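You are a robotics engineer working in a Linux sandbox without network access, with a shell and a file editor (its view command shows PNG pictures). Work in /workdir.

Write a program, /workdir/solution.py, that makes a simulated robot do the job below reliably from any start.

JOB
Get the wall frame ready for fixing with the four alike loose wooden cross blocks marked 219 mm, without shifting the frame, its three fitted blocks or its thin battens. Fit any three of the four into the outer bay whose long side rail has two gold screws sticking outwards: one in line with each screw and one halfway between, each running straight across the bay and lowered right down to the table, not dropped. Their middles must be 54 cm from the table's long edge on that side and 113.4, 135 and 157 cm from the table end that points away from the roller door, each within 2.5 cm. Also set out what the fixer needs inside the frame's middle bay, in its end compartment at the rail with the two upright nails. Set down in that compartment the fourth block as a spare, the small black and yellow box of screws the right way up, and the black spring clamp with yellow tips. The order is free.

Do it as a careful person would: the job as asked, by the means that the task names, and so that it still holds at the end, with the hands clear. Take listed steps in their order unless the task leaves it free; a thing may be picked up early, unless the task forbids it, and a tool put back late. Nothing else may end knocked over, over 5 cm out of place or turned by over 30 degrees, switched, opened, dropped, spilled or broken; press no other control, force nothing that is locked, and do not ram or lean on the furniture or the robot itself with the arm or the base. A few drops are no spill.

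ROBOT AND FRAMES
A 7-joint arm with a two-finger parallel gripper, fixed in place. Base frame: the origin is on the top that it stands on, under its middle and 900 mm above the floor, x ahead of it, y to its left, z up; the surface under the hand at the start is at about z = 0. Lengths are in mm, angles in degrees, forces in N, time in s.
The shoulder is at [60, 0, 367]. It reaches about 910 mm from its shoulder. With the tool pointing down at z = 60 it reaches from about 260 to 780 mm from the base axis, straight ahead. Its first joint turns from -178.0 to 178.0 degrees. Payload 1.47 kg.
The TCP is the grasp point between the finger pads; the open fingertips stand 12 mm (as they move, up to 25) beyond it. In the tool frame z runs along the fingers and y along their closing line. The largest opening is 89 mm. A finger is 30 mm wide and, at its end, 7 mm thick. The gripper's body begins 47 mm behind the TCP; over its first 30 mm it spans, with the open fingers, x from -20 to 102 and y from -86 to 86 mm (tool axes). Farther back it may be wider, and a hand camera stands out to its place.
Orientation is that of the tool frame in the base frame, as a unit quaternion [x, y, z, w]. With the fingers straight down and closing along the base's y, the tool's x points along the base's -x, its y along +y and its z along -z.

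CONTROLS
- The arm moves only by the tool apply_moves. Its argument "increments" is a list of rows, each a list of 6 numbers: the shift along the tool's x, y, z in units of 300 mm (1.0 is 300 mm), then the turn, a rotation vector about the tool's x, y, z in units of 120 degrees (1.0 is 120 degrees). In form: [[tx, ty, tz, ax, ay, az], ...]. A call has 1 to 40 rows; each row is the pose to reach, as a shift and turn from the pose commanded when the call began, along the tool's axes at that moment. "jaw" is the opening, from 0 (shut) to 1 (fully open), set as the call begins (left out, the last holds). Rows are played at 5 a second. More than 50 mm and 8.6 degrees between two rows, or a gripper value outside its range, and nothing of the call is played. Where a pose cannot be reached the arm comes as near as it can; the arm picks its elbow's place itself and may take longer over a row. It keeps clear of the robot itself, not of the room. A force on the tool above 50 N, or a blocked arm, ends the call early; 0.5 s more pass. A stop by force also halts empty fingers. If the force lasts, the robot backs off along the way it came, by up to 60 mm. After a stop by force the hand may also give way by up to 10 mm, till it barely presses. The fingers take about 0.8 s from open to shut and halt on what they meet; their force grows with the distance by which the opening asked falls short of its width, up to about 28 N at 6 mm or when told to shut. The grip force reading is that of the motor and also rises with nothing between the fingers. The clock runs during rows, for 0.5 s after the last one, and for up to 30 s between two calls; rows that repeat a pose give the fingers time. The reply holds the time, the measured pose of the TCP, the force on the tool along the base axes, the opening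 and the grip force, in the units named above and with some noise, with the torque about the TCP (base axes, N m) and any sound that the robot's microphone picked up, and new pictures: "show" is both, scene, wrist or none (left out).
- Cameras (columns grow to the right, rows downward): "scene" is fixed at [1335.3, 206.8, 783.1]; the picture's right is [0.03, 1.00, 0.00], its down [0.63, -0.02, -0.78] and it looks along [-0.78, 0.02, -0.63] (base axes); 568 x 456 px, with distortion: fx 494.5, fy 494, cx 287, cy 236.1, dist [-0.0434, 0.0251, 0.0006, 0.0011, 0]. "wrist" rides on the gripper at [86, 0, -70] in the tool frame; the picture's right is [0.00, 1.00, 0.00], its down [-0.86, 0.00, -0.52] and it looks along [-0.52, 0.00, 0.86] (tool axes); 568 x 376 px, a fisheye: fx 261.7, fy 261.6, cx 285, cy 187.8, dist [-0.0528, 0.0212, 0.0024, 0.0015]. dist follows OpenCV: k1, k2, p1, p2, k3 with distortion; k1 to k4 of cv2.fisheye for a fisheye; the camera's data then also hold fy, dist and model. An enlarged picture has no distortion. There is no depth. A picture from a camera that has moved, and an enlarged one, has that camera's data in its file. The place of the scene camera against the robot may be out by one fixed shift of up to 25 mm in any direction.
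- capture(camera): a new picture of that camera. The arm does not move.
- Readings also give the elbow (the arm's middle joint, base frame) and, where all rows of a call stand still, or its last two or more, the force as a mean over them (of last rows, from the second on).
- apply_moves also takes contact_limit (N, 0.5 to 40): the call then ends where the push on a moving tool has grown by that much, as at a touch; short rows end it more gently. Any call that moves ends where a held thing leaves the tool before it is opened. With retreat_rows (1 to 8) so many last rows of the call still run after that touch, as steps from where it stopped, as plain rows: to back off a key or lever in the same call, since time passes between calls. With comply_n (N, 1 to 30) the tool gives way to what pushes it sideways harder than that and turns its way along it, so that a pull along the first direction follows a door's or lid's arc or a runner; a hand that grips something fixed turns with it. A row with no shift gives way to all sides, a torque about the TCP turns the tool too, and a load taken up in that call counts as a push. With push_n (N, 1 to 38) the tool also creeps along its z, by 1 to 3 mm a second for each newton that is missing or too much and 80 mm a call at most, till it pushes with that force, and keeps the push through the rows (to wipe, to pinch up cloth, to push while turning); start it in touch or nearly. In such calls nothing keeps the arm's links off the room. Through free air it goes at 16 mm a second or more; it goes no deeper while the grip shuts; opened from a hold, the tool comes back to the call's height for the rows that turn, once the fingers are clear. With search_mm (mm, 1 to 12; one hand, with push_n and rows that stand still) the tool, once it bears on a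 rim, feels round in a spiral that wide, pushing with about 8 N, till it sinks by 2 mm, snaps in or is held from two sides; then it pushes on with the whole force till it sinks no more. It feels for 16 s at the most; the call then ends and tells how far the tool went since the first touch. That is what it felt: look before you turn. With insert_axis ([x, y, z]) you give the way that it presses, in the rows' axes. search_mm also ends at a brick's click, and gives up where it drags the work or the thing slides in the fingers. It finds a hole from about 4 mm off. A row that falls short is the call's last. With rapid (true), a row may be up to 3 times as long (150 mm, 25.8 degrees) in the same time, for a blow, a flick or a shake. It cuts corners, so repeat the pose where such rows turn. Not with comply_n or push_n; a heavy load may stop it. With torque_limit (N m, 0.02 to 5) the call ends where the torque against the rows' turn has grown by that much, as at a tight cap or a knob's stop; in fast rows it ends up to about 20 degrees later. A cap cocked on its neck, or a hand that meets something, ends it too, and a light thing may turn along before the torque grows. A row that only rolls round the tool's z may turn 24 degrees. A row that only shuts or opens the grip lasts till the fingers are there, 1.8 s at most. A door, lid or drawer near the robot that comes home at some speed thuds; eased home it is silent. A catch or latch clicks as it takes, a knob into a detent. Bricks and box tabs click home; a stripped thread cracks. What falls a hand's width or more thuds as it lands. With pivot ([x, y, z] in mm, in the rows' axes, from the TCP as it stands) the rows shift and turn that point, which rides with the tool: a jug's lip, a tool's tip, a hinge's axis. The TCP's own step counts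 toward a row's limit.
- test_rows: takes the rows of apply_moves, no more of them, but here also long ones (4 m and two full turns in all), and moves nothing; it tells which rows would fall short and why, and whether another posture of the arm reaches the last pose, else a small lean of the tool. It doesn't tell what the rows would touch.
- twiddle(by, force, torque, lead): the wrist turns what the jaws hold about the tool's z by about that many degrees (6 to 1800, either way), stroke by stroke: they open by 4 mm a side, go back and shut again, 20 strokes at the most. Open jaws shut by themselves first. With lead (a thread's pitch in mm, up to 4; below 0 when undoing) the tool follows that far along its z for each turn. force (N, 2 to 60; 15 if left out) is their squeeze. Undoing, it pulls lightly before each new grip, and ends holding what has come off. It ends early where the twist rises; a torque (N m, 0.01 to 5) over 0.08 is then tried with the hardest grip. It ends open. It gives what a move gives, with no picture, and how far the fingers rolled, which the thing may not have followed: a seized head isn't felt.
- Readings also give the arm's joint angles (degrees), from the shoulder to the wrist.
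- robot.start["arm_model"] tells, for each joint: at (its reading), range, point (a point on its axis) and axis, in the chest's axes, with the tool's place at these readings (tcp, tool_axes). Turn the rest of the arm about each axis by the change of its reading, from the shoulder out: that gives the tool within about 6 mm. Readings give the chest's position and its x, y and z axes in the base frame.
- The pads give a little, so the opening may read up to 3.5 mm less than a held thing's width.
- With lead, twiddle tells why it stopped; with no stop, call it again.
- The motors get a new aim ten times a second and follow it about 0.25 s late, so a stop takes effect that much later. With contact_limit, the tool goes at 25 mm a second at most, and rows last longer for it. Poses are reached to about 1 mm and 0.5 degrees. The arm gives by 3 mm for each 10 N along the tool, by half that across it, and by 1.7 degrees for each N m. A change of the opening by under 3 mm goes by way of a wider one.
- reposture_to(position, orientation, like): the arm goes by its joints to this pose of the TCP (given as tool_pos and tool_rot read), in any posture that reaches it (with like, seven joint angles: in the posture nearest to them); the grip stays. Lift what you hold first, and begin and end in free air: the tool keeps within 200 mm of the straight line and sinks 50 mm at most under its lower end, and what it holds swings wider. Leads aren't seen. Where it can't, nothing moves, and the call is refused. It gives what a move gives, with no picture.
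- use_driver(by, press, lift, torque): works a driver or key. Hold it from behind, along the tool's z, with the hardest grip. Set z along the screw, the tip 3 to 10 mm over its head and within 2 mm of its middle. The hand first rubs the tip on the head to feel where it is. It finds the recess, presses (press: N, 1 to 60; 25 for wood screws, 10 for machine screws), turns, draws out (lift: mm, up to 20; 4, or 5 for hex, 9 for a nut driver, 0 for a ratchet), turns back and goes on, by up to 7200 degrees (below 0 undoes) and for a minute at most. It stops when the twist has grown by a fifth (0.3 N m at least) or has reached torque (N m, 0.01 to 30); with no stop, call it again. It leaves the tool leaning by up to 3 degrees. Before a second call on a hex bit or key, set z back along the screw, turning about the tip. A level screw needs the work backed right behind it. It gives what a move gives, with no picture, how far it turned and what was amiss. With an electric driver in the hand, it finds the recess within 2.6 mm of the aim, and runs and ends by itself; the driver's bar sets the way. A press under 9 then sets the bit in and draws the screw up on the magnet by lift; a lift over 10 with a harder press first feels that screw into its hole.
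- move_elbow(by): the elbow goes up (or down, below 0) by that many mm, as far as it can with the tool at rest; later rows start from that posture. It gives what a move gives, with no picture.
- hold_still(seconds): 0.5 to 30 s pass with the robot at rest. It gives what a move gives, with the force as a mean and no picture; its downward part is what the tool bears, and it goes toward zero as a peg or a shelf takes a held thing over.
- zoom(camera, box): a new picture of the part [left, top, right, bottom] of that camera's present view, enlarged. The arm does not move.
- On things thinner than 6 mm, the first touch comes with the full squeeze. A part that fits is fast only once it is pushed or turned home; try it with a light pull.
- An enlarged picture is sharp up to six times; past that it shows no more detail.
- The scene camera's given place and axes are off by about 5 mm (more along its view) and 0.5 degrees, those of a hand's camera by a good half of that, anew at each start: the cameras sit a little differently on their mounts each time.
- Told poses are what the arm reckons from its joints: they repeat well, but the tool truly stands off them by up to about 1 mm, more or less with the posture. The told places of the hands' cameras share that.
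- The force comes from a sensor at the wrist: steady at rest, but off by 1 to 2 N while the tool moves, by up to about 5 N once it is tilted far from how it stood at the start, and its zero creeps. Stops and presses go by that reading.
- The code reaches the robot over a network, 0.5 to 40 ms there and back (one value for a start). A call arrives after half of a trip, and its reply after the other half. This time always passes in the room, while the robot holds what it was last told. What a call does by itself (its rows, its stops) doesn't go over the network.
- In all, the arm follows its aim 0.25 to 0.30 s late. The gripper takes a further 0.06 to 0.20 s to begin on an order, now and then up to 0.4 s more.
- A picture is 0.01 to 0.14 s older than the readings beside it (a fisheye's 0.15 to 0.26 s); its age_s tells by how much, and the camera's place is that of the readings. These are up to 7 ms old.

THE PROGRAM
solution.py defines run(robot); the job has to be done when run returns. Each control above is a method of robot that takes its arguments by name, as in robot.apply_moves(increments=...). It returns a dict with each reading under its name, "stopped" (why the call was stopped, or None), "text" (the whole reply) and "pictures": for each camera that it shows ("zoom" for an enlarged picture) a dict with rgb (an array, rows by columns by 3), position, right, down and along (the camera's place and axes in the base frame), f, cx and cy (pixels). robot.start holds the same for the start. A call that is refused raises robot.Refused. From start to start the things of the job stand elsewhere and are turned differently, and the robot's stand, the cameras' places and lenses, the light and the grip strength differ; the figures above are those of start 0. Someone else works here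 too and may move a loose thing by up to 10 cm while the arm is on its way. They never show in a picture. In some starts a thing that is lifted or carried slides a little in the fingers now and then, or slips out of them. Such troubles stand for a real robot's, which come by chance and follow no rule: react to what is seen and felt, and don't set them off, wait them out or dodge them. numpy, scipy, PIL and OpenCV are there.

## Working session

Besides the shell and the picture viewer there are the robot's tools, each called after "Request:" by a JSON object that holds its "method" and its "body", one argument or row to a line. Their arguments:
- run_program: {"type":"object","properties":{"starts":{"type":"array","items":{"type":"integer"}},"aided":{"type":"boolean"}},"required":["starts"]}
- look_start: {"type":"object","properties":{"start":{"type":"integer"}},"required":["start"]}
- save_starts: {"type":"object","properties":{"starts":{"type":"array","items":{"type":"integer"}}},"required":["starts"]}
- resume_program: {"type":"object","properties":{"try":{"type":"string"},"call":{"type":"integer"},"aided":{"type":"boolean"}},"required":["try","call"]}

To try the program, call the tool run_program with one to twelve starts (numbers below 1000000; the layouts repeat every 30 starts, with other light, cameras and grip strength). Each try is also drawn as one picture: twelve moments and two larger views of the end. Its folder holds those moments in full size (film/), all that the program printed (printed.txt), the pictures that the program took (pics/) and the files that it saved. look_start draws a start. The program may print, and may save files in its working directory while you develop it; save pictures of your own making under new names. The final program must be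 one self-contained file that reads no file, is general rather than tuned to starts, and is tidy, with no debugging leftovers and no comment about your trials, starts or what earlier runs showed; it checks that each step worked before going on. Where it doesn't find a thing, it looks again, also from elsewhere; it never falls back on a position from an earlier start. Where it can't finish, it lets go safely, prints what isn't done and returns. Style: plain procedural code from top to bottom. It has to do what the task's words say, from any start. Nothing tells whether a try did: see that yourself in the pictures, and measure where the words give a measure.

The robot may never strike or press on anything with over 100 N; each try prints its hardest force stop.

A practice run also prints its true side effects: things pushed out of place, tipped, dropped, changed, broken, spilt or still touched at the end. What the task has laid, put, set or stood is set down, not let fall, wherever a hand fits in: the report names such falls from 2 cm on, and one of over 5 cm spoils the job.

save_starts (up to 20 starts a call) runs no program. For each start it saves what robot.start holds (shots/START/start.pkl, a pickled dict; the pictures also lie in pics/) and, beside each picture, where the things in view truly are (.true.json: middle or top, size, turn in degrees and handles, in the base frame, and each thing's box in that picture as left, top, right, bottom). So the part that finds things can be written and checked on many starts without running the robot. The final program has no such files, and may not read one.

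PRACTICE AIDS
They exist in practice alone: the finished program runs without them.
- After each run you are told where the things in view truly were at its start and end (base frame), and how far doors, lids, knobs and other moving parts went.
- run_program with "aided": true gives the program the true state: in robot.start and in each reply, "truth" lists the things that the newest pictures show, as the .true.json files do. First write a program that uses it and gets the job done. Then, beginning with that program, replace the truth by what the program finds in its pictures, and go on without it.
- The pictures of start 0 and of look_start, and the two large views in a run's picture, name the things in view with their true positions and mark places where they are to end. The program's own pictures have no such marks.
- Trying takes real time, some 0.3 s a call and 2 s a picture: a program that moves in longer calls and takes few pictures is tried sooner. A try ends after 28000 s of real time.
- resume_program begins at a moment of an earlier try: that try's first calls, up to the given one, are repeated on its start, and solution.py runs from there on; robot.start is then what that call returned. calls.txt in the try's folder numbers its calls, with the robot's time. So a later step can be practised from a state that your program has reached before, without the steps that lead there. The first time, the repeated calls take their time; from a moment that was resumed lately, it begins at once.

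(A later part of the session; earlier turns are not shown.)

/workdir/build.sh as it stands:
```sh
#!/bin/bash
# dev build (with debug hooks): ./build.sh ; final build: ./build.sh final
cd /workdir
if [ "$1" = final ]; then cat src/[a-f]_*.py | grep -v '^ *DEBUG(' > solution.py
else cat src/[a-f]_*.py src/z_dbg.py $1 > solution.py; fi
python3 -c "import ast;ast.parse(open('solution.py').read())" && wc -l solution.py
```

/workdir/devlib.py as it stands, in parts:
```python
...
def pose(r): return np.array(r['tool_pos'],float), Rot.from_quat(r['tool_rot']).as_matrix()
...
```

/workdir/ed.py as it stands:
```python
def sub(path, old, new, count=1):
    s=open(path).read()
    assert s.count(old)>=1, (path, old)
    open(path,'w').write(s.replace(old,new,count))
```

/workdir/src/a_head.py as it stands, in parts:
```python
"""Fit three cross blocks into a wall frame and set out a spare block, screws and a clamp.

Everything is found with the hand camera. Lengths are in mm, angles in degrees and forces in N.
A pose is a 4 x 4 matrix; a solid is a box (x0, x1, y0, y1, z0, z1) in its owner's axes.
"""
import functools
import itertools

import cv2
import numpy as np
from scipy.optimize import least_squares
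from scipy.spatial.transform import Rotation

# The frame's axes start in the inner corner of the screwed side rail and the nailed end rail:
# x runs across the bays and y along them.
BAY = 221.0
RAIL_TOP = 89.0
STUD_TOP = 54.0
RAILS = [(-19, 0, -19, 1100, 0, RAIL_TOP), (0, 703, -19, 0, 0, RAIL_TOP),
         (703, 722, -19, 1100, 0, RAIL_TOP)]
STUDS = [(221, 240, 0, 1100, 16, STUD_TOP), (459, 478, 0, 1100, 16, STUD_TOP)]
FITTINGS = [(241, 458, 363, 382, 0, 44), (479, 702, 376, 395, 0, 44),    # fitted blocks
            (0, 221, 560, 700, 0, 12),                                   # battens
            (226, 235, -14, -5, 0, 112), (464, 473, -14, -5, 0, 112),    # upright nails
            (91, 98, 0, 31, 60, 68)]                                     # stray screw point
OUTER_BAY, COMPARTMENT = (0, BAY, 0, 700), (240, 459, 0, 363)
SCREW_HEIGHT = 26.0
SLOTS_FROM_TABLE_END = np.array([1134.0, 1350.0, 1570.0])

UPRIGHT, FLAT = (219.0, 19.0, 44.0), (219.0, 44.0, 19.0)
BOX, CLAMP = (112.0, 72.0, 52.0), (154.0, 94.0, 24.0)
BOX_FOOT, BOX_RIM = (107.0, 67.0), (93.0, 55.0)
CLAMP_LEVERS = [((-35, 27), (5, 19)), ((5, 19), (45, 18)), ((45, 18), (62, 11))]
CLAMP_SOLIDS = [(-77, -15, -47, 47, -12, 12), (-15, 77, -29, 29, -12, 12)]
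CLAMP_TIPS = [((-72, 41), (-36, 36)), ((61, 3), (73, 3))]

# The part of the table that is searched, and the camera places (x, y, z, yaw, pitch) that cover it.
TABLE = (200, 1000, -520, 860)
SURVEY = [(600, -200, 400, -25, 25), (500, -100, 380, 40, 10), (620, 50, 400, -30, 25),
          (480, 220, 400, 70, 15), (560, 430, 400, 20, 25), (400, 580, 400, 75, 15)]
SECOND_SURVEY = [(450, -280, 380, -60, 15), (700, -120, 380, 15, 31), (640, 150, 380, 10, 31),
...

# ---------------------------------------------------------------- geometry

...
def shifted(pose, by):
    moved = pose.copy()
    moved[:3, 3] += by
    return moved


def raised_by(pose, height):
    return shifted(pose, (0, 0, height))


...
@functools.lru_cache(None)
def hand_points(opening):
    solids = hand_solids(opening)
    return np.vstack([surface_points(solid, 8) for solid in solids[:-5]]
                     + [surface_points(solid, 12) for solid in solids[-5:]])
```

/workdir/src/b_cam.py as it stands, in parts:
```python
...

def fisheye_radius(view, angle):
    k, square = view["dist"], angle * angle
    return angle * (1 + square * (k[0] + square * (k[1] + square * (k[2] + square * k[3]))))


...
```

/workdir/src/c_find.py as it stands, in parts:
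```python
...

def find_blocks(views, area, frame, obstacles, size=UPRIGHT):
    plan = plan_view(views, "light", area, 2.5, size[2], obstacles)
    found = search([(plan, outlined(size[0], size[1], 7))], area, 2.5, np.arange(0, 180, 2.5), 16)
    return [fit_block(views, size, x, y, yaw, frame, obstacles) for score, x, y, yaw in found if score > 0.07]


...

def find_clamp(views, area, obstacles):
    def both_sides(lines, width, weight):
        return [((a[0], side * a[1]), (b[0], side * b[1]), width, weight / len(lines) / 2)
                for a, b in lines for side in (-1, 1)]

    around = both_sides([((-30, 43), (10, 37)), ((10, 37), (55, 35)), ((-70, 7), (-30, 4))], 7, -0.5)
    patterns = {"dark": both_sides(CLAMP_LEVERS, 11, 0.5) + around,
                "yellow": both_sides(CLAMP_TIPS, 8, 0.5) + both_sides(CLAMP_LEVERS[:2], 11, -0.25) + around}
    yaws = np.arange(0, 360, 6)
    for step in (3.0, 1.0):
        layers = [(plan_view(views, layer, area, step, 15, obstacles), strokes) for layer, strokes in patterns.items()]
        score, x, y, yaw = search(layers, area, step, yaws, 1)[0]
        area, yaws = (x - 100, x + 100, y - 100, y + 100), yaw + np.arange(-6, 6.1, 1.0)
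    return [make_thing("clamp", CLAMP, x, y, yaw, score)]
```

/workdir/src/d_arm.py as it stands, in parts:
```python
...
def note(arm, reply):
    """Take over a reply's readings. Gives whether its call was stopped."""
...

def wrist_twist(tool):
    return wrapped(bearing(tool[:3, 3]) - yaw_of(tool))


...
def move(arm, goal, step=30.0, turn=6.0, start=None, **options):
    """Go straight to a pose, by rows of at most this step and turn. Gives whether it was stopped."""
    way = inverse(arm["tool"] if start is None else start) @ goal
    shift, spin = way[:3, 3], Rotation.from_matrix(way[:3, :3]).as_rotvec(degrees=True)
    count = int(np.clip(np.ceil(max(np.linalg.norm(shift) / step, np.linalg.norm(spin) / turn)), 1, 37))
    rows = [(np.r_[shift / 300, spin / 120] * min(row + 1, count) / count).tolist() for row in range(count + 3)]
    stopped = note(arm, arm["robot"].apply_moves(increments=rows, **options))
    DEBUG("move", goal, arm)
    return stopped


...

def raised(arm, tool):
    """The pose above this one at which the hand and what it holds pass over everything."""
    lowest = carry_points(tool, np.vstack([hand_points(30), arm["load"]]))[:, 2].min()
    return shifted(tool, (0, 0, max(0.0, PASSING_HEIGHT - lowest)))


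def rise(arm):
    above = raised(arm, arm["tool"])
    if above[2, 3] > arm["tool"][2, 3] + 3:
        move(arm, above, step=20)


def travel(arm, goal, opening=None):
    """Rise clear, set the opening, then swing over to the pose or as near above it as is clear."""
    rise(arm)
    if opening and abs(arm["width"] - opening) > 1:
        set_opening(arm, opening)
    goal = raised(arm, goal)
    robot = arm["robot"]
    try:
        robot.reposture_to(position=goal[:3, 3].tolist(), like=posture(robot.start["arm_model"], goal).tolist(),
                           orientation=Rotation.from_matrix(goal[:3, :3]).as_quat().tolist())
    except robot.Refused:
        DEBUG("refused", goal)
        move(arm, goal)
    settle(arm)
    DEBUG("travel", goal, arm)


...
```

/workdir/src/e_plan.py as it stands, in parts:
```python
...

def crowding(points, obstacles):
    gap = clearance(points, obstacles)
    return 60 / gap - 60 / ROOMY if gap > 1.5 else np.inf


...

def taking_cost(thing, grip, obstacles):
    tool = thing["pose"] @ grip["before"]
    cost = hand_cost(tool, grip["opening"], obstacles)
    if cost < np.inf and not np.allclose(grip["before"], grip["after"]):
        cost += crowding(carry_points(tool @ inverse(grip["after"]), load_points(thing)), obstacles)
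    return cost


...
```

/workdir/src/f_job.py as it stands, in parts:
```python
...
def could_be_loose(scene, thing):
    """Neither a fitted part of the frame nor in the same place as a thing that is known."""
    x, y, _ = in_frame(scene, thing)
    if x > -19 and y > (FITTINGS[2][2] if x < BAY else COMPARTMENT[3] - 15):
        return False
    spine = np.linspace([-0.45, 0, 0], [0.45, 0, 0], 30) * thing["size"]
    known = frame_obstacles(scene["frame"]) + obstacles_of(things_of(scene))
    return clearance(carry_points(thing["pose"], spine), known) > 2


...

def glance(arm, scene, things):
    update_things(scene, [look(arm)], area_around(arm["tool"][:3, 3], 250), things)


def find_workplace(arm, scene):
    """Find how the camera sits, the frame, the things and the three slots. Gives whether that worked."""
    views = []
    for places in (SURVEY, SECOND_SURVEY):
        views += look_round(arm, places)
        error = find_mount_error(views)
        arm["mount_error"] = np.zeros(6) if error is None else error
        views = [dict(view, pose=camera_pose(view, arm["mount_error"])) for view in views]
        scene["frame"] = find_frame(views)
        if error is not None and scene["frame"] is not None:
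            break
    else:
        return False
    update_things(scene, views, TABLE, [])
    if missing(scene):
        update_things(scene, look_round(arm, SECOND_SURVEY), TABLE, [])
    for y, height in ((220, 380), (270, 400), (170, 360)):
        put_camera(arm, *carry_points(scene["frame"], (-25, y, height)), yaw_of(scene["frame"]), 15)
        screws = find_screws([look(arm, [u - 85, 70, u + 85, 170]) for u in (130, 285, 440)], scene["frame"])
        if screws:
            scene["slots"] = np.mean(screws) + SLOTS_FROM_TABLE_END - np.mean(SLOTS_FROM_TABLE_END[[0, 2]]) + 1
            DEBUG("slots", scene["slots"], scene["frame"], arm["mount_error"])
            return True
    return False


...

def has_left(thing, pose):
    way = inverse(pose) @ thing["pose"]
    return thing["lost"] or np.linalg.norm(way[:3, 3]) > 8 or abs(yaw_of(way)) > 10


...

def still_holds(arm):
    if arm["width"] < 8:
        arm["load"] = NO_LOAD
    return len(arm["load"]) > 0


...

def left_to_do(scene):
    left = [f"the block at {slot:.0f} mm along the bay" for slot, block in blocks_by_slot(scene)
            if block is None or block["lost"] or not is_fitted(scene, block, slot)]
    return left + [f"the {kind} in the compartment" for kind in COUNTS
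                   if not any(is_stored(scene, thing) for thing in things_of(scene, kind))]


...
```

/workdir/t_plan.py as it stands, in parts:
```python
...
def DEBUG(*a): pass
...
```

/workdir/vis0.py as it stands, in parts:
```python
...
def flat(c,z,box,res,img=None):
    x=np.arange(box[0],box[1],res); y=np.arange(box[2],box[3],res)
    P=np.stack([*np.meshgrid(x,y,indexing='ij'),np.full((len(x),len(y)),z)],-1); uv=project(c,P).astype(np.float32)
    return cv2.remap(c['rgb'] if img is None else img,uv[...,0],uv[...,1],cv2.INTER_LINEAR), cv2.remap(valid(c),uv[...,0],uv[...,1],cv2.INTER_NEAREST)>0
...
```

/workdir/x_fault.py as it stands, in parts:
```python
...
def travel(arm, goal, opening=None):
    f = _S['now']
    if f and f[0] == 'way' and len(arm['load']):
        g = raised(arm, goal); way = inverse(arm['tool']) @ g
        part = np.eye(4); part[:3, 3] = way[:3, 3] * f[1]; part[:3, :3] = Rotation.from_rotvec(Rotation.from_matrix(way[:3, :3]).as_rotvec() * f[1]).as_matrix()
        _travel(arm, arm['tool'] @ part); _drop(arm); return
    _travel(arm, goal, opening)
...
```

```bash
cd /workdir && cat dat.py; ls shots | tr '\n' ' '; ls shots/0 shots/0/pics 2>/dev/null; python3 - <<'E'
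import json,glob
f=glob.glob('/workdir/shots/1/pics/*scene*.true.json')[0]
d=json.load(open(f))
t=d['things'] if isinstance(d,dict) else d
for x in t: print({k:v for k,v in x.items() if k in('name','centre','size','turn','top','middle','yaw')})
E
```

```text
import pickle, json, numpy as np
SUR=(1,4,6,7,10,13,19,21,23,24,25,27)
def truth(s):
    seen={}
    for c in ('scene','wrist'):
        for t in json.load(open(f'/workdir/shots/{s%30}/pics/000_{c}.true.json'))['things']:
            seen[(t['name'],tuple(t.get('centre',t.get('top'))))]=t
    L=list(seen.values()); g=lambda n:[t for t in L if t['name'].startswith(n)]
    return dict(blocks=g('219'),box=g('box of')[0],clamp=g('spring')[0],y0=g('near pencil')[0]['top'][1])
def survey(s):
    log=pickle.load(open(f'/workdir/runs/007_start{s}/log.pkl','rb'))
    return log,pickle.load(open(f'/workdir/runs/007_start{s}/fix.pkl','rb'))
0 1 10 11 12 13 14 15 16 17 18 19 2 20 21 22 23 24 25 26 27 28 29 3 4 5 6 7 8 9 shots/0:
pics
start.pkl

shots/0/pics:
000_scene.json
000_scene.png
000_scene.true.json
000_wrist.json
000_wrist.png
000_wrist.true.json
{'name': '219 mm wooden cross block', 'centre': [721.0, 100.0, 22.0], 'size': [219.0, 19.0, 44.0], 'yaw': 0.0}
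{'name': 'far pencil-marked block position', 'top': [426.0, 670.0, 0.0], 'size': [221.0, 32.0], 'yaw': 0.0}
{'name': '219 mm wooden cross block', 'centre': [553.0, -45.0, 22.0], 'size': [219.0, 19.0, 44.0], 'yaw': 0.0}
{'name': 'middle pencil-marked block position', 'top': [426.0, 450.0, 0.0], 'size': [221.0, 32.0], 'yaw': 0.0}
{'name': '219 mm wooden cross block', 'centre': [639.0, -79.0, 22.0], 'size': [219.0, 19.0, 44.0], 'yaw': 0.0}
{'name': 'near pencil-marked block position', 'top': [426.0, 230.0, 0.0], 'size': [221.0, 32.0], 'yaw': 0.0}
{'name': '219 mm wooden cross block', 'centre': [682.0, -187.0, 22.0], 'size': [219.0, 19.0, 44.0], 'yaw': 144.0}
{'name': 'middle frame bay', 'top': [665.0, 360.0, 0.0], 'size': [200.0, 340.0], 'yaw': 0.0}
{'name': 'box of short wood screws', 'centre': [396.0, -258.0, 26.0], 'size': [112.0, 72.0, 52.0], 'yaw': -50.0}
{'name': 'spring clamp', 'centre': [375.0, -56.0, 12.0], 'size': [152.0, 43.0, 23.0], 'yaw': -66.0}
{'name': 'misplaced screw', 'centre': [410.0, 185.0, 64.0], 'size': [50.0, 8.0, 7.0], 'yaw': 90.0}
{'name': 'near started screw', 'centre': [282.0, 230.0, 26.0]}
{'name': 'right case latch', 'centre': [135.0, 326.0, 79.0]}
{'name': 'wood screw', 'centre': [254.0, 17.0, 7.0], 'size': [50.0, 8.0, 7.0], 'yaw': 101.0}
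{'name': 'wood screw', 'centre': [216.0, 23.0, 7.0], 'size': [50.0, 8.0, 7.0], 'yaw': -56.0}
{'name': 'wood screw', 'centre': [254.0, -32.0, 7.0], 'size': [50.0, 8.0, 7.0], 'yaw': -70.0}
```

View /workdir/runs/015_start184/film.png

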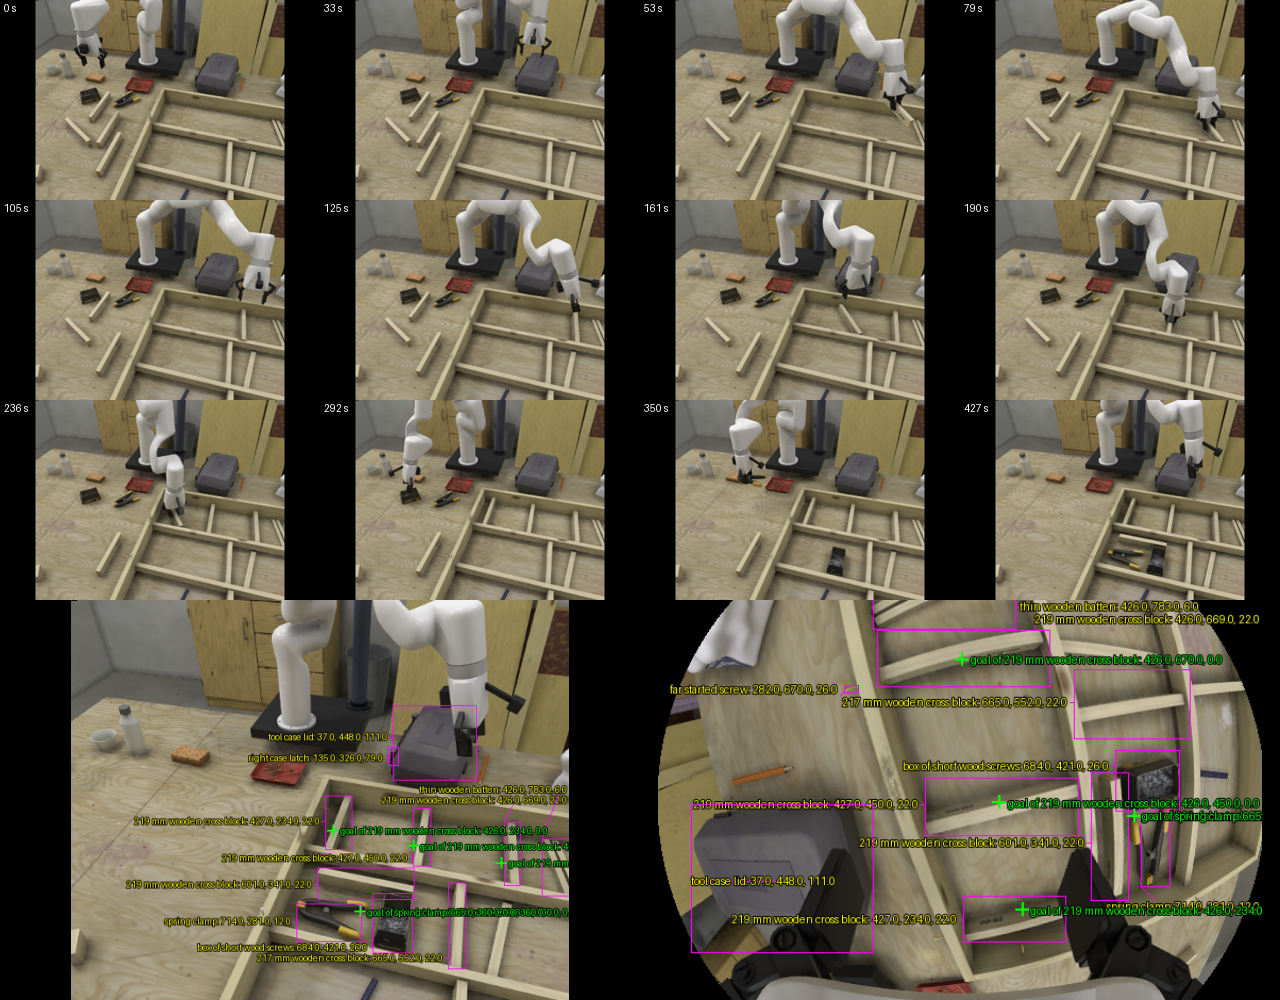

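```bash
cd /workdir && cat > tidy1.py <<'E'
from ed import sub
import re
p='src/a_head.py'
s=open(p).read()
a=s.index('"""Fit three'); b=s.index('# ---------------------------------------------------------------- geometry')
head='''"""Fit three cross blocks into a wall frame and set out a spare block, screws and a clamp.

The hand camera finds the frame, its two gold screws and the loose things. A block has only 2 mm
of play in the bay, so it is set down aslant, taken again, swung square by feel and, where the hand
cannot follow it, pushed the rest of the way. Every step is checked in a picture, and the next one
is chosen from where the things then are.

Lengths are in mm, angles in degrees and forces in N. A pose is a 4 x 4 matrix, a solid is a box
(x0, x1, y0, y1, z0, z1) in its owner's axes, and an area is a rectangle (x0, x1, y0, y1).
"""
import functools
import itertools

import cv2
import numpy as np
from scipy.optimize import least_squares
from scipy.spatial.transform import Rotation

# The frame, in axes that start in the inner corner of the screwed side rail and the nailed end rail:
# x runs across the bays and y along them.
BAY = 221.0
RAIL_TOP = 89.0
STUD_TOP = 54.0
RAILS = [(-19, 0, -19, 1100, 0, RAIL_TOP), (0, 703, -19, 0, 0, RAIL_TOP), (703, 722, -19, 1100, 0, RAIL_TOP)]
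STUDS = [(221, 240, 0, 1100, 16, STUD_TOP), (459, 478, 0, 1100, 16, STUD_TOP)]
BATTENS_FROM = 560
FITTINGS = [(241, 458, 363, 382, 0, 44), (479, 702, 376, 395, 0, 44),    # fitted blocks
            (0, 221, BATTENS_FROM, 700, 0, 12),                          # battens
            (226, 235, -14, -5, 0, 112), (464, 473, -14, -5, 0, 112),    # upright nails
            (91, 98, 0, 31, 60, 68)]                                     # stray screw point
SCREW_HEIGHT = 26.0
SLOTS_FROM_TABLE_END = np.array([1134.0, 1350.0, 1570.0])
OUTER_BAY = (0, BAY, 0, 700)
COMPARTMENT = (240, 459, 0, 363)
# Each stored thing has its share of the compartment, so that it leaves room for the others.
SHARES = {"block": (272, 298, 10, 353), "clamp": (322, 449, 10, 180), "box": (307, 449, 190, 353)}

# The loose things, in axes at their middles with x along them. A block stands upright on its edge or lies flat.
COUNTS = {"block": 4, "box": 1, "clamp": 1}
UPRIGHT, FLAT = (219.0, 19.0, 44.0), (219.0, 44.0, 19.0)
BOX, BOX_FOOT, BOX_RIM = (112.0, 72.0, 52.0), (107.0, 67.0), (93.0, 55.0)
CLAMP = (154.0, 94.0, 24.0)
CLAMP_SOLIDS = [(-77, -15, -47, 47, -12, 12), (-15, 77, -29, 29, -12, 12)]
CLAMP_LEVERS = [((-35, 27), (5, 19)), ((5, 19), (45, 18)), ((45, 18), (62, 11))]    # black lines, one side
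CLAMP_TIPS = [((-72, 41), (-36, 36)), ((61, 3), (73, 3))]                           # yellow lines, one side
# How well a find must match the pictures to count.
SURE = {"block": 0.85, "box": 0.5, "clamp": 0.55}
# For each size: its width where it is gripped, places along it, depths of the grip, and the fingers' play.
GRIPS = {UPRIGHT: (19, (0, 15, -15, 30, -30, 45, -45), (30, 23, 17), 16),
         FLAT: (44, (0, 20, -20, 40, -40), (16, 11), 18),
         BOX: (72, (0,), (38, 28), 17),
         CLAMP: (58, (18,), (21, 15), 20)}

# The part of the table that is searched, and the camera places (x, y, z, yaw, pitch) that cover it.
TABLE = (200, 1000, -520, 860)
SURVEY = [(600, -200, 400, -25, 25), (500, -100, 380, 40, 10), (620, 50, 400, -30, 25),
          (480, 220, 400, 70, 15), (560, 430, 400, 20, 25), (400, 580, 400, 75, 15)]
SECOND_SURVEY = [(450, -280, 380, -60, 15), (700, -120, 380, 15, 31), (640, 150, 380, 10, 31),
                 (440, 20, 360, -40, 0), (430, 560, 380, 60, 20), (650, 330, 380, 50, 28)]

# The robot.
SHOULDER = np.array([60.0, 0.0, 367.0])
TOOL_LENGTH, WRIST_OFFSET = 246.85, 76.0      # from the wrist to the TCP, along the tool and across it
STRETCH = 648.8                               # from the shoulder to the wrist, at most
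CAMERA_IN_TOOL = np.array([86.0, 0.0, -70.0])
FULL_OPENING = 88.8
NO_LOAD = np.zeros((0, 3))

# The way of working.
PASSING_HEIGHT = 135.0                        # clears everything on the table
HOVER, LOW_HOVER = 160.0, 62.0                # heights above a grip from which the hand looks
ROOMY = 15.0                                  # a gap beyond which more room is no better
TOUCH, PRESS = 4.0, 10.0                      # forces that end a free move and a setting down
PUSH_OPENING, RELEASE_PLAY = 80.0, 11.0
ENTRY_YAW = 33.0                              # a block's slant as it comes down into the bay
SWING = (20, 16, 13, 10.5, 8, 5, 2.5, 0)      # the slants that it passes on its way to square
SLOT_TOLERANCE, SQUARE = 12.0, 3.0            # how far a fitted block may be off its slot and aslant
MOST_STEPS = 40


'''
open(p,'w').write(head+s[b:])
sub(p,'''def hand_points(opening):
''','''def hand_points(opening):
    """Points all over the hand, closer together on the fingers than on the five solids of its body."""
''')
p='src/b_cam.py'
sub(p,'''def fisheye_radius(view, angle):
''','''def fisheye_radius(view, angle):
''')
p='src/c_find.py'
sub(p,'''def find_blocks(views, area, frame, obstacles, size=UPRIGHT):
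''','''def find_blocks(views, area, frame, obstacles, size):
    """Light bars of a block's size in the area."""
''')
sub(p,'''def find_clamp(views, area, obstacles):
''','''def find_clamp(views, area, obstacles):
    """The best match for the clamp's black levers and yellow tips, first coarsely and then finely."""
''')
p='src/d_arm.py'
sub(p,'''    stopped = note(arm, arm["robot"].apply_moves(increments=rows, **options))
    DEBUG("move", goal, arm)
    return stopped
''','''    return note(arm, arm["robot"].apply_moves(increments=rows, **options))
''')
sub(p,'''def wrist_twist(tool):
''','''def wrist_twist(tool):
    """How far the last joint is turned from where the camera points away from the robot."""
''')
sub(p,'''    return shifted(tool, (0, 0, max(0.0, PASSING_HEIGHT - lowest)))
''','''    return raised_by(tool, max(0.0, PASSING_HEIGHT - lowest))
''')
sub(p,'def raised(arm, tool):','def passing_pose(arm, tool):')
sub(p,'above = raised(arm, arm["tool"])','above = passing_pose(arm, arm["tool"])')
sub(p,'''    goal = raised(arm, goal)
    robot = arm["robot"]
''','''    robot, goal = arm["robot"], passing_pose(arm, goal)
''')
p='src/e_plan.py'
sub(p,'''def crowding(points, obstacles):
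''','''def crowding(points, obstacles):
    """The cost of coming near to the obstacles."""
''')
sub(p,'''def taking_cost(thing, grip, obstacles):
''','''def taking_cost(thing, grip, obstacles):
    """The cost of the hand's place in this grip, and of the thing's if the fingers tip it as they close."""
''')
p='src/f_job.py'
sub(p,'(FITTINGS[2][2] if x < BAY','(BATTENS_FROM if x < BAY')
sub(p,'SLOTS_FROM_TABLE_END - np.mean(SLOTS_FROM_TABLE_END[[0, 2]]) + 1','SLOTS_FROM_TABLE_END - SLOTS_FROM_TABLE_END[1]')
sub(p,'''def has_left(thing, pose):
''','''def has_left(thing, pose):
    """Whether the thing is no longer at this pose."""
''')
sub(p,'''def still_holds(arm):
''','''def still_holds(arm):
    """Whether a thing is in the hand. Fingers that have come together have lost it."""
''')
sub(p,'''def glance(arm, scene, things):
''','''def glance(arm, scene, things):
    """Check these things from where the hand is."""
''')
sub(p,'''def left_to_do(scene):
''','''def left_to_do(scene):
    """The parts of the job that are not done, in words."""
''')
s=open('src/z_dbg.py').read()
s+='''
_plain_move = move
def move(arm, goal, *a, **o):
    r = _plain_move(arm, goal, *a, **o); DEBUG("move", goal, arm); return r
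'''
open('src/z_dbg.py','w').write(s)
s=open('x_fault.py').read().replace('raised(arm, goal)','passing_pose(arm, goal)'); open('x_fault.py','w').write(s)
E
python3 tidy1.py && grep -n "raised(" src/*.py t_plan.py rp.py; grep -n "find_blocks" src/*.py *.py | grep -v '^solution'; ./build.sh final && (python3 -m pyflakes solution.py || true) && awk 'length>120' solution.py | wc -l && grep -n -i -E "debug|open\(|start [0-9]|trial|truth" solution.py; tail -c 300 solution.py | cat -A | tail -8
```

```text
src/c_find.py:188:def find_blocks(views, area, frame, obstacles, size):
src/f_job.py:80:            take_in(scene, find_blocks(views, area, scene["frame"], obstacles, size))
t_find.py:24:    print('  B',errs(find_blocks(V,TABLE,ob),T['blocks'],180)); t.append(time.time())
t_find.py:25:    print('  flat',errs(find_blocks(V,TABLE,ob,FLAT),T['blocks'],180),'box',errs(find_box(V,TABLE,ob),[T['box']],180),'clamp',errs(find_clamp(V,TABLE,ob),[T['clamp']],360)); t.append(time.time())
tidy1.py:97:sub(p,'''def find_blocks(views, area, frame, obstacles, size=UPRIGHT):
tidy1.py:98:''','''def find_blocks(views, area, frame, obstacles, size):
1212 solution.py
0
302:        def mismatch(trial):
303:            trial_poses = [camera_pose(view, trial) for view in views]
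306:                eye, rays = trial_poses[k][:3, 3], rays @ trial_poses[k][:3, :3].T
407:        def misses(trial):
408:            gaps = ((carry_points(pose_at(trial), edges["points"]) - edges["targets"]) * edges["across"]).sum(1)
411:        def residuals(trial):
412:            return np.r_[misses(trial)[edges["clear"]], stiffness * (trial - start)]
he robot refused a call:", refusal)$
    stand_clear(arm)$
    if scene["slots"] is None:$
        print("Nothing is done: the frame or its two gold screws were not found.")$
    elif left_to_do(scene):$
        print("Not done:", ", ".join(left_to_do(scene)))$
    else:$
        print("The job is done.")$
python3.13: No module named pyflakes
```

```bash
cd /workdir && sed -i 's/\btrial_poses\b/guessed_poses/g; s/\btrial\b/guess/g' src/b_cam.py src/c_find.py && python3 - <<'E'
s=open('src/f_job.py').read().rstrip('\n')+'\n'
open('src/f_job.py','w').write(s)
E
./build.sh final && awk 'length>120' solution.py | wc -l && python3 - <<'E'
import ast,collections,builtins
src=open('/workdir/solution.py').read(); t=ast.parse(src)
loads=collections.Counter(n.id for n in ast.walk(t) if isinstance(n,ast.Name) and isinstance(n.ctx,ast.Load))
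top=[]
for n in t.body:
    if isinstance(n,ast.FunctionDef): top.append(n.name)
    elif isinstance(n,ast.Assign): top+=[x.id for x in ast.walk(n.targets[0]) if isinstance(x,ast.Name)]
    elif isinstance(n,(ast.Import,ast.ImportFrom)): top+=[a.asname or a.name for a in n.names]
print('unused top',[x for x in top if not loads[x]], 'dups',[k for k,v in collections.Counter(top).items() if v>1])
for f in [n for n in t.body if isinstance(n,ast.FunctionDef)]:
    st={n.id for n in ast.walk(f) if isinstance(n,ast.Name) and isinstance(n.ctx,ast.Store)}|{a.arg for a in ast.walk(f) if isinstance(a,ast.arg)}|{g.name for g in ast.walk(f) if isinstance(g,ast.FunctionDef) and g is not f}|{h.name for h in ast.walk(f) if isinstance(h,ast.ExceptHandler) and h.name}
    ld={n.id for n in ast.walk(f) if isinstance(n,ast.Name) and isinstance(n.ctx,ast.Load)}
    un=st-ld-{'_'}; und=ld-st-set(top)-set(dir(builtins)); sh=st&set(top)
    if un or und or sh: print(f.name,'unused',un,'undefined',und,'shadows',sh)
E
grep -n -B1 -A1 "^# ------" solution.py | head -50
```

```text
1212 solution.py
0
unused top ['run'] dups []
find_mount_error unused set() undefined set() shadows {'on_table'}
80-
81:# ---------------------------------------------------------------- geometry
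82-
--
169-
170:# ---------------------------------------------------------------- pictures
171-
--
313-
314:# ---------------------------------------------------------------- finding things
315-
--
547-
548:# ---------------------------------------------------------------- the arm
549-
--
658-
659:# ---------------------------------------------------------------- planning
660-
--
842-
843:# ---------------------------------------------------------------- keeping track of the things
844-
--
968-
969:# ---------------------------------------------------------------- handling
970-
--
1097-
1098:# ---------------------------------------------------------------- the job
1099-
```

```bash
cd /workdir && sed -i 's/\bon_table\b/table_points/g' src/b_cam.py && ./build.sh && timeout 500 python3 t_plan.py 6 2>&1 | tail -15; ./build.sh final && awk 'length>120' solution.py | wc -l; rm -rf keep/src_016; cp -r src keep/src_016; cp solution.py keep/final_016.py; md5sum solution.py
```

```text
1263 solution.py
start 6 129.5
  bring block (629.0 -109.0 22.0|0.0) -> [110. 470.  33.] (0, 30, 18, 0)  clr 15.0 15.0 reach 204 78 2.9s
  square_up block (426.0 600.0 22.0|33.0) -> [110. 490.   0.] (0, 30, 26, 0)  clr 15.0 15.0 reach 100 43 0.4s
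  bring block (661.0 -285.0 22.0|-42.0) -> [110. 266.  33.] (0, 30, 10, 0)  clr 15.0 15.0 reach 93 217 1.7s
  square_up block (426.0 395.0 22.0|33.0) -> [110. 270.   0.] (0, 30, 0, 0)  clr 15.0 15.0 reach 179 176 0.0s
  bring block (620.0 -180.0 22.0|0.0) -> [110.  80.  33.] (0, 30, 0, 0)  clr 15.0 15.0 reach 130 294 1.4s
  square_up block (426.0 209.0 22.0|33.0) -> [110. 106.   0.] (0, 30, 0, 0)  clr 15.0 15.0 reach 294 280 0.8s
  push [110. 106.   0.] [254, 289] 0.0s
  bring box (420.0 -310.0 26.0|0.0) -> [365. 240.   0.] (0, 38, 26, 0)  clr 14.0 15.0 reach 297 71 1.0s
  bring clamp (373.4 -169.9 12.0|-70.0) -> [375. 100.  90.] (18, 21, 0, 0)  clr 15.0 15.0 reach 339 40 0.9s
  bring block (709.0 80.0 22.0|0.0) -> [285. 160.  90.] (0, 17, 0, 0) roll clr 2.9 15.0 reach 68 107 2.5s
  left []
1212 solution.py
0
436f98ccebc75138f637cc1a02a3d070  solution.py
```

Request:
{"method": "run_program", "body": {
  "starts": [339,370,401,432,463,494,525,556,587,618,649,680],
  "aided": false
}}

```text
start 339: the program ran to its end; ended at 422 s after 236 calls; force stops 0; side effects: none; picture: runs/016_start339/film.png
truly, at the start (base frame, mm): 219 mm wooden cross block middle [745.0, 96.0, 22.0], turned 0.0 degrees; far pencil-marked block position top [426.0, 670.0, 0.0], turned 0.0 degrees; 219 mm wooden cross block middle [545.0, 9.0, 22.0], turned 0.0 degrees; middle pencil-marked block position top [426.0, 450.0, 0.0], turned 0.0 degrees; 219 mm wooden cross block middle [708.0, -81.0, 22.0], turned 0.0 degrees; near pencil-marked block position top [426.0, 230.0, 0.0], turned 0.0 degrees; 219 mm wooden cross block middle [664.0, -229.0, 22.0], turned 142.0 degrees; middle frame bay top [665.0, 360.0, 0.0], turned 0.0 degrees; box of short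 wood screws middle [418.0, -278.0, 26.0], turned 30.0 degrees; spring clamp middle [365.0, -10.0, 12.0], turned -69.0 degrees; left proud nail middle [546.0, 170.0, 105.0], slid to 0.0 (shut 0.0, open 22.0); misplaced screw middle [410.0, 185.0, 64.0], turned 90.0 degrees; near started screw middle [282.0, 230.0, 26.0], slid to 4.0 (shut 0.0, open 47.0); right case latch middle [135.0, 326.0, 79.0], turned to 0.0 degrees (shut 0.0, open 80.0); right proud nail middle [784.0, 170.0, 105.0], slid to 0.0 (shut 0.0, open 22.0); 217 mm wooden cross block middle [665.0, 552.0, 22.0], turned 0.0 degrees
truly, at the end (base frame, mm): 219 mm wooden cross block middle [426.0, 667.0, 22.0], turned 0.0 degrees; far pencil-marked block position top [426.0, 670.0, 0.0], turned 0.0 degrees; 219 mm wooden cross block middle [427.0, 449.0, 22.0], turned -180.0 degrees; middle pencil-marked block position top [426.0, 450.0, 0.0], turned 0.0 degrees; 219 mm wooden cross block middle [426.0, 232.0, 22.0], turned 0.0 degrees; near pencil-marked block position top [426.0, 230.0, 0.0], turned 0.0 degrees; 219 mm wooden cross block middle [601.0, 340.0, 22.0], turned 90.0 degrees; middle frame bay top [665.0, 360.0, 0.0], turned 0.0 degrees; box of short wood screws middle [681.0, 419.0, 26.0], turned -1.0 degrees; spring clamp middle [714.0, 281.0, 12.0], turned -90.0 degrees; right case latch middle [135.0, 326.0, 79.0], turned to 0.0 degrees (shut 0.0, open 80.0); 217 mm wooden cross block middle [665.0, 552.0, 22.0], turned 0.0 degrees; tool case lid middle [37.0, 448.0, 111.0], turned to -0.0 degrees (shut 0.0, open 115.0); thin wooden batten middle [426.0, 783.0, 6.0], turned 11.0 degrees; misplaced screw middle [410.0, 184.0, 64.0], turned 90.0 degrees; near started screw middle [282.0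, 230.0, 26.0], slid to 4.0 (shut 0.0, open 47.0)
truly, parts that move: left proud nail slides from 0 (shut) to 22 (open) mm: 0 at the start, 0 to 0 on the way, 0 at the end; near started screw slides from 0 (shut) to 47 (open) mm: 4 at the start, 4 to 4 on the way, 4 at the end; right case latch turns from 0 (shut) to 80 (open) degrees: 0 at the start, 0 to 0 on the way, 0 at the end; right proud nail slides from 0 (shut) to 22 (open) mm: 0 at the start, 0 to 0 on the way, 0 at the end; tool case lid turns from 0 (shut) to 115 (open) degrees: -0 at the start, -0 to -0 on the way, -0 at the end; tool case handle turns from 0 (shut) to 95 (open) degrees: -0 at the start, -0 to -0 on the way, -0 at the end; far started screw slides from 0 (shut) to 47 (open) mm: 4 at the start, 4 to 4 on the way, 4 at the end; clamp pad slides from 0 (shut) to 60 (open) mm: 0 at the start, 0 to 0 on the way, 0 at the end
The job is done.

start 370: the program ran to its end; ended at 435 s after 233 calls; force stops 0; side effects: none; picture: runs/016_start370/film.png
truly, at the start (base frame, mm): 219 mm wooden cross block middle [686.0, 144.0, 22.0], turned 0.0 degrees; far pencil-marked block position top [426.0, 720.0, 0.0], turned 0.0 degrees; 219 mm wooden cross block middle [621.0, -49.0, 22.0], turned 0.0 degrees; middle pencil-marked block position top [426.0, 500.0, 0.0], turned 0.0 degrees; 219 mm wooden cross block middle [630.0, -93.0, 22.0], turned 0.0 degrees; near pencil-marked block position top [426.0, 280.0, 0.0], turned 0.0 degrees; 219 mm wooden cross block middle [656.0, -136.0, 22.0], turned 175.0 degrees; middle frame bay top [665.0, 410.0, 0.0], turned 0.0 degrees; box of short wood screws middle [412.0, -211.0, 26.0], turned 103.0 degrees; spring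 clamp middle [384.0, 2.0, 12.0], turned -107.0 degrees; left proud nail middle [546.0, 220.0, 105.0], slid to 0.0 (shut 0.0, open 22.0); misplaced screw middle [410.0, 235.0, 64.0], turned 90.0 degrees; wood screw middle [254.0, 67.0, 7.0], turned 101.0 degrees; wood screw middle [254.0, 18.0, 7.0], turned -70.0 degrees; wood screw middle [218.0, 39.0, 7.0], turned 135.0 degrees; wood screw middle [216.0, 73.0, 7.0], turned -56.0 degrees
truly, at the end (base frame, mm): 219 mm wooden cross block middle [427.0, 717.0, 22.0], turned 0.0 degrees; far pencil-marked block position top [426.0, 720.0, 0.0], turned 0.0 degrees; 219 mm wooden cross block middle [426.0, 498.0, 22.0], turned 0.0 degrees; middle pencil-marked block position top [426.0, 500.0, 0.0], turned 0.0 degrees; 219 mm wooden cross block middle [427.0, 282.0, 22.0], turned 180.0 degrees; near pencil-marked block position top [426.0, 280.0, 0.0], turned 0.0 degrees; 219 mm wooden cross block middle [602.0, 369.0, 22.0], turned 90.0 degrees; middle frame bay top [665.0, 410.0, 0.0], turned 0.0 degrees; box of short wood screws middle [682.0, 469.0, 26.0], turned -166.0 degrees; spring clamp middle [714.0, 329.0, 12.0], turned -90.0 degrees; far started screw middle [282.0, 720.0, 26.0], slid to 4.0 (shut 0.0, open 47.0); right case latch middle [135.0, 376.0, 79.0], turned to 0.0 degrees (shut 0.0, open 80.0); misplaced screw middle [410.0, 234.0, 64.0], turned 90.0 degrees; near started screw middle [282.0, 280.0, 26.0], slid to 4.0 (shut 0.0, open 47.0); tool case lid middle [37.0, 498.0, 111.0], turned to -0.0 degrees (shut 0.0, open 115.0); 217 mm wooden cross block middle [665.0, 602.0, 22.0], turned 0.0 degrees
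truly, parts that move: left proud nail slides from 0 (shut) to 22 (open) mm: 0 at the start, 0 to 0 on the way, 0 at the end; right proud nail slides from 0 (shut) to 22 (open) mm: 0 at the start, 0 to 0 on the way, 0 at the end; right case latch turns from 0 (shut) to 80 (open) degrees: 0 at the start, 0 to 0 on the way, 0 at the end; tool case lid turns from 0 (shut) to 115 (open) degrees: -0 at the start, -0 to -0 on the way, -0 at the end; far started screw slides from 0 (shut) to 47 (open) mm: 4 at the start, 4 to 4 on the way, 4 at the end; left case latch turns from 0 (shut) to 80 (open) degrees: 0 at the start, 0 to 0 on the way, 0 at the end; near started screw slides from 0 (shut) to 47 (open) mm: 4 at the start, 4 to 4 on the way, 4 at the end; clamp pad slides from 0 (shut) to 60 (open) mm: 0 at the start, 0 to 0 on the way, 0 at the end
The job is done.

start 401: the program ran to its end; ended at 421 s after 230 calls; force stops 0; side effects: none; picture: runs/016_start401/film.png
truly, at the start (base frame, mm): 219 mm wooden cross block middle [760.0, 84.0, 22.0], turned 0.0 degrees; far pencil-marked block position top [426.0, 670.0, 0.0], turned 0.0 degrees; 219 mm wooden cross block middle [586.0, -69.0, 22.0], turned 0.0 degrees; middle pencil-marked block position top [426.0, 450.0, 0.0], turned 0.0 degrees; 219 mm wooden cross block middle [534.0, -167.0, 22.0], turned 0.0 degrees; near pencil-marked block position top [426.0, 230.0, 0.0], turned 0.0 degrees; 219 mm wooden cross block middle [657.0, -234.0, 22.0], turned 3.0 degrees; middle frame bay top [665.0, 360.0, 0.0], turned 0.0 degrees; box of short wood screws middle [420.0, -260.0, 26.0], turned 0.0 degrees; spring clamp middle [374.0, -35.0, 12.0], turned 9.0 degrees; misplaced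 screw middle [410.0, 185.0, 64.0], turned 90.0 degrees; wood screw middle [254.0, -32.0, 7.0], turned -70.0 degrees; wood screw middle [254.0, 17.0, 7.0], turned 101.0 degrees; wood screw middle [218.0, -32.0, 7.0], turned -56.0 degrees; wood screw middle [218.0, -11.0, 7.0], turned 135.0 degrees; wood screw middle [204.0, -41.0, 7.0], turned 114.0 degrees
truly, at the end (base frame, mm): 219 mm wooden cross block middle [426.0, 670.0, 22.0], turned 0.0 degrees; far pencil-marked block position top [426.0, 670.0, 0.0], turned 0.0 degrees; 219 mm wooden cross block middle [427.0, 451.0, 22.0], turned 1.0 degrees; middle pencil-marked block position top [426.0, 450.0, 0.0], turned 0.0 degrees; 219 mm wooden cross block middle [427.0, 236.0, 22.0], turned 0.0 degrees; near pencil-marked block position top [426.0, 230.0, 0.0], turned 0.0 degrees; 219 mm wooden cross block middle [601.0, 343.0, 22.0], turned 90.0 degrees; middle frame bay top [665.0, 360.0, 0.0], turned 0.0 degrees; box of short wood screws middle [679.0, 420.0, 26.0], turned 0.0 degrees; spring clamp middle [669.0, 280.0, 12.0], turned 90.0 degrees; far started screw middle [282.0, 670.0, 26.0], slid to 4.0 (shut 0.0, open 47.0); right case latch middle [135.0, 326.0, 79.0], turned to 0.0 degrees (shut 0.0, open 80.0); 217 mm wooden cross block middle [665.0, 552.0, 22.0], turned 0.0 degrees; tool case lid middle [37.0, 448.0, 111.0], turned to -0.0 degrees (shut 0.0, open 115.0); thin wooden batten middle [426.0, 783.0, 6.0], turned 11.0 degrees; misplaced screw middle [410.0, 185.0, 64.0], turned 90.0 degrees
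truly, parts that move: left proud nail slides from 0 (shut) to 22 (open) mm: 0 at the start, 0 to 0 on the way, -0 at the end; right proud nail slides from 0 (shut) to 22 (open) mm: 0 at the start, 0 to 0 on the way, -0 at the end; far started screw slides from 0 (shut) to 47 (open) mm: 4 at the start, 4 to 4 on the way, 4 at the end; right case latch turns from 0 (shut) to 80 (open) degrees: 0 at the start, 0 to 0 on the way, 0 at the end; tool case lid turns from 0 (shut) to 115 (open) degrees: -0 at the start, -0 to -0 on the way, -0 at the end; tool case handle turns from 0 (shut) to 95 (open) degrees: -0 at the start, -0 to -0 on the way, -0 at the end; left case latch turns from 0 (shut) to 80 (open) degrees: 0 at the start, 0 to 0 on the way, 0 at the end; near started screw slides from 0 (shut) to 47 (open) mm: 4 at the start, 4 to 4 on the way, 4 at the end
The job is done.

start 432: the program ran to its end; ended at 421 s after 230 calls; force stops 0; side effects: none; picture: runs/016_start432/film.png
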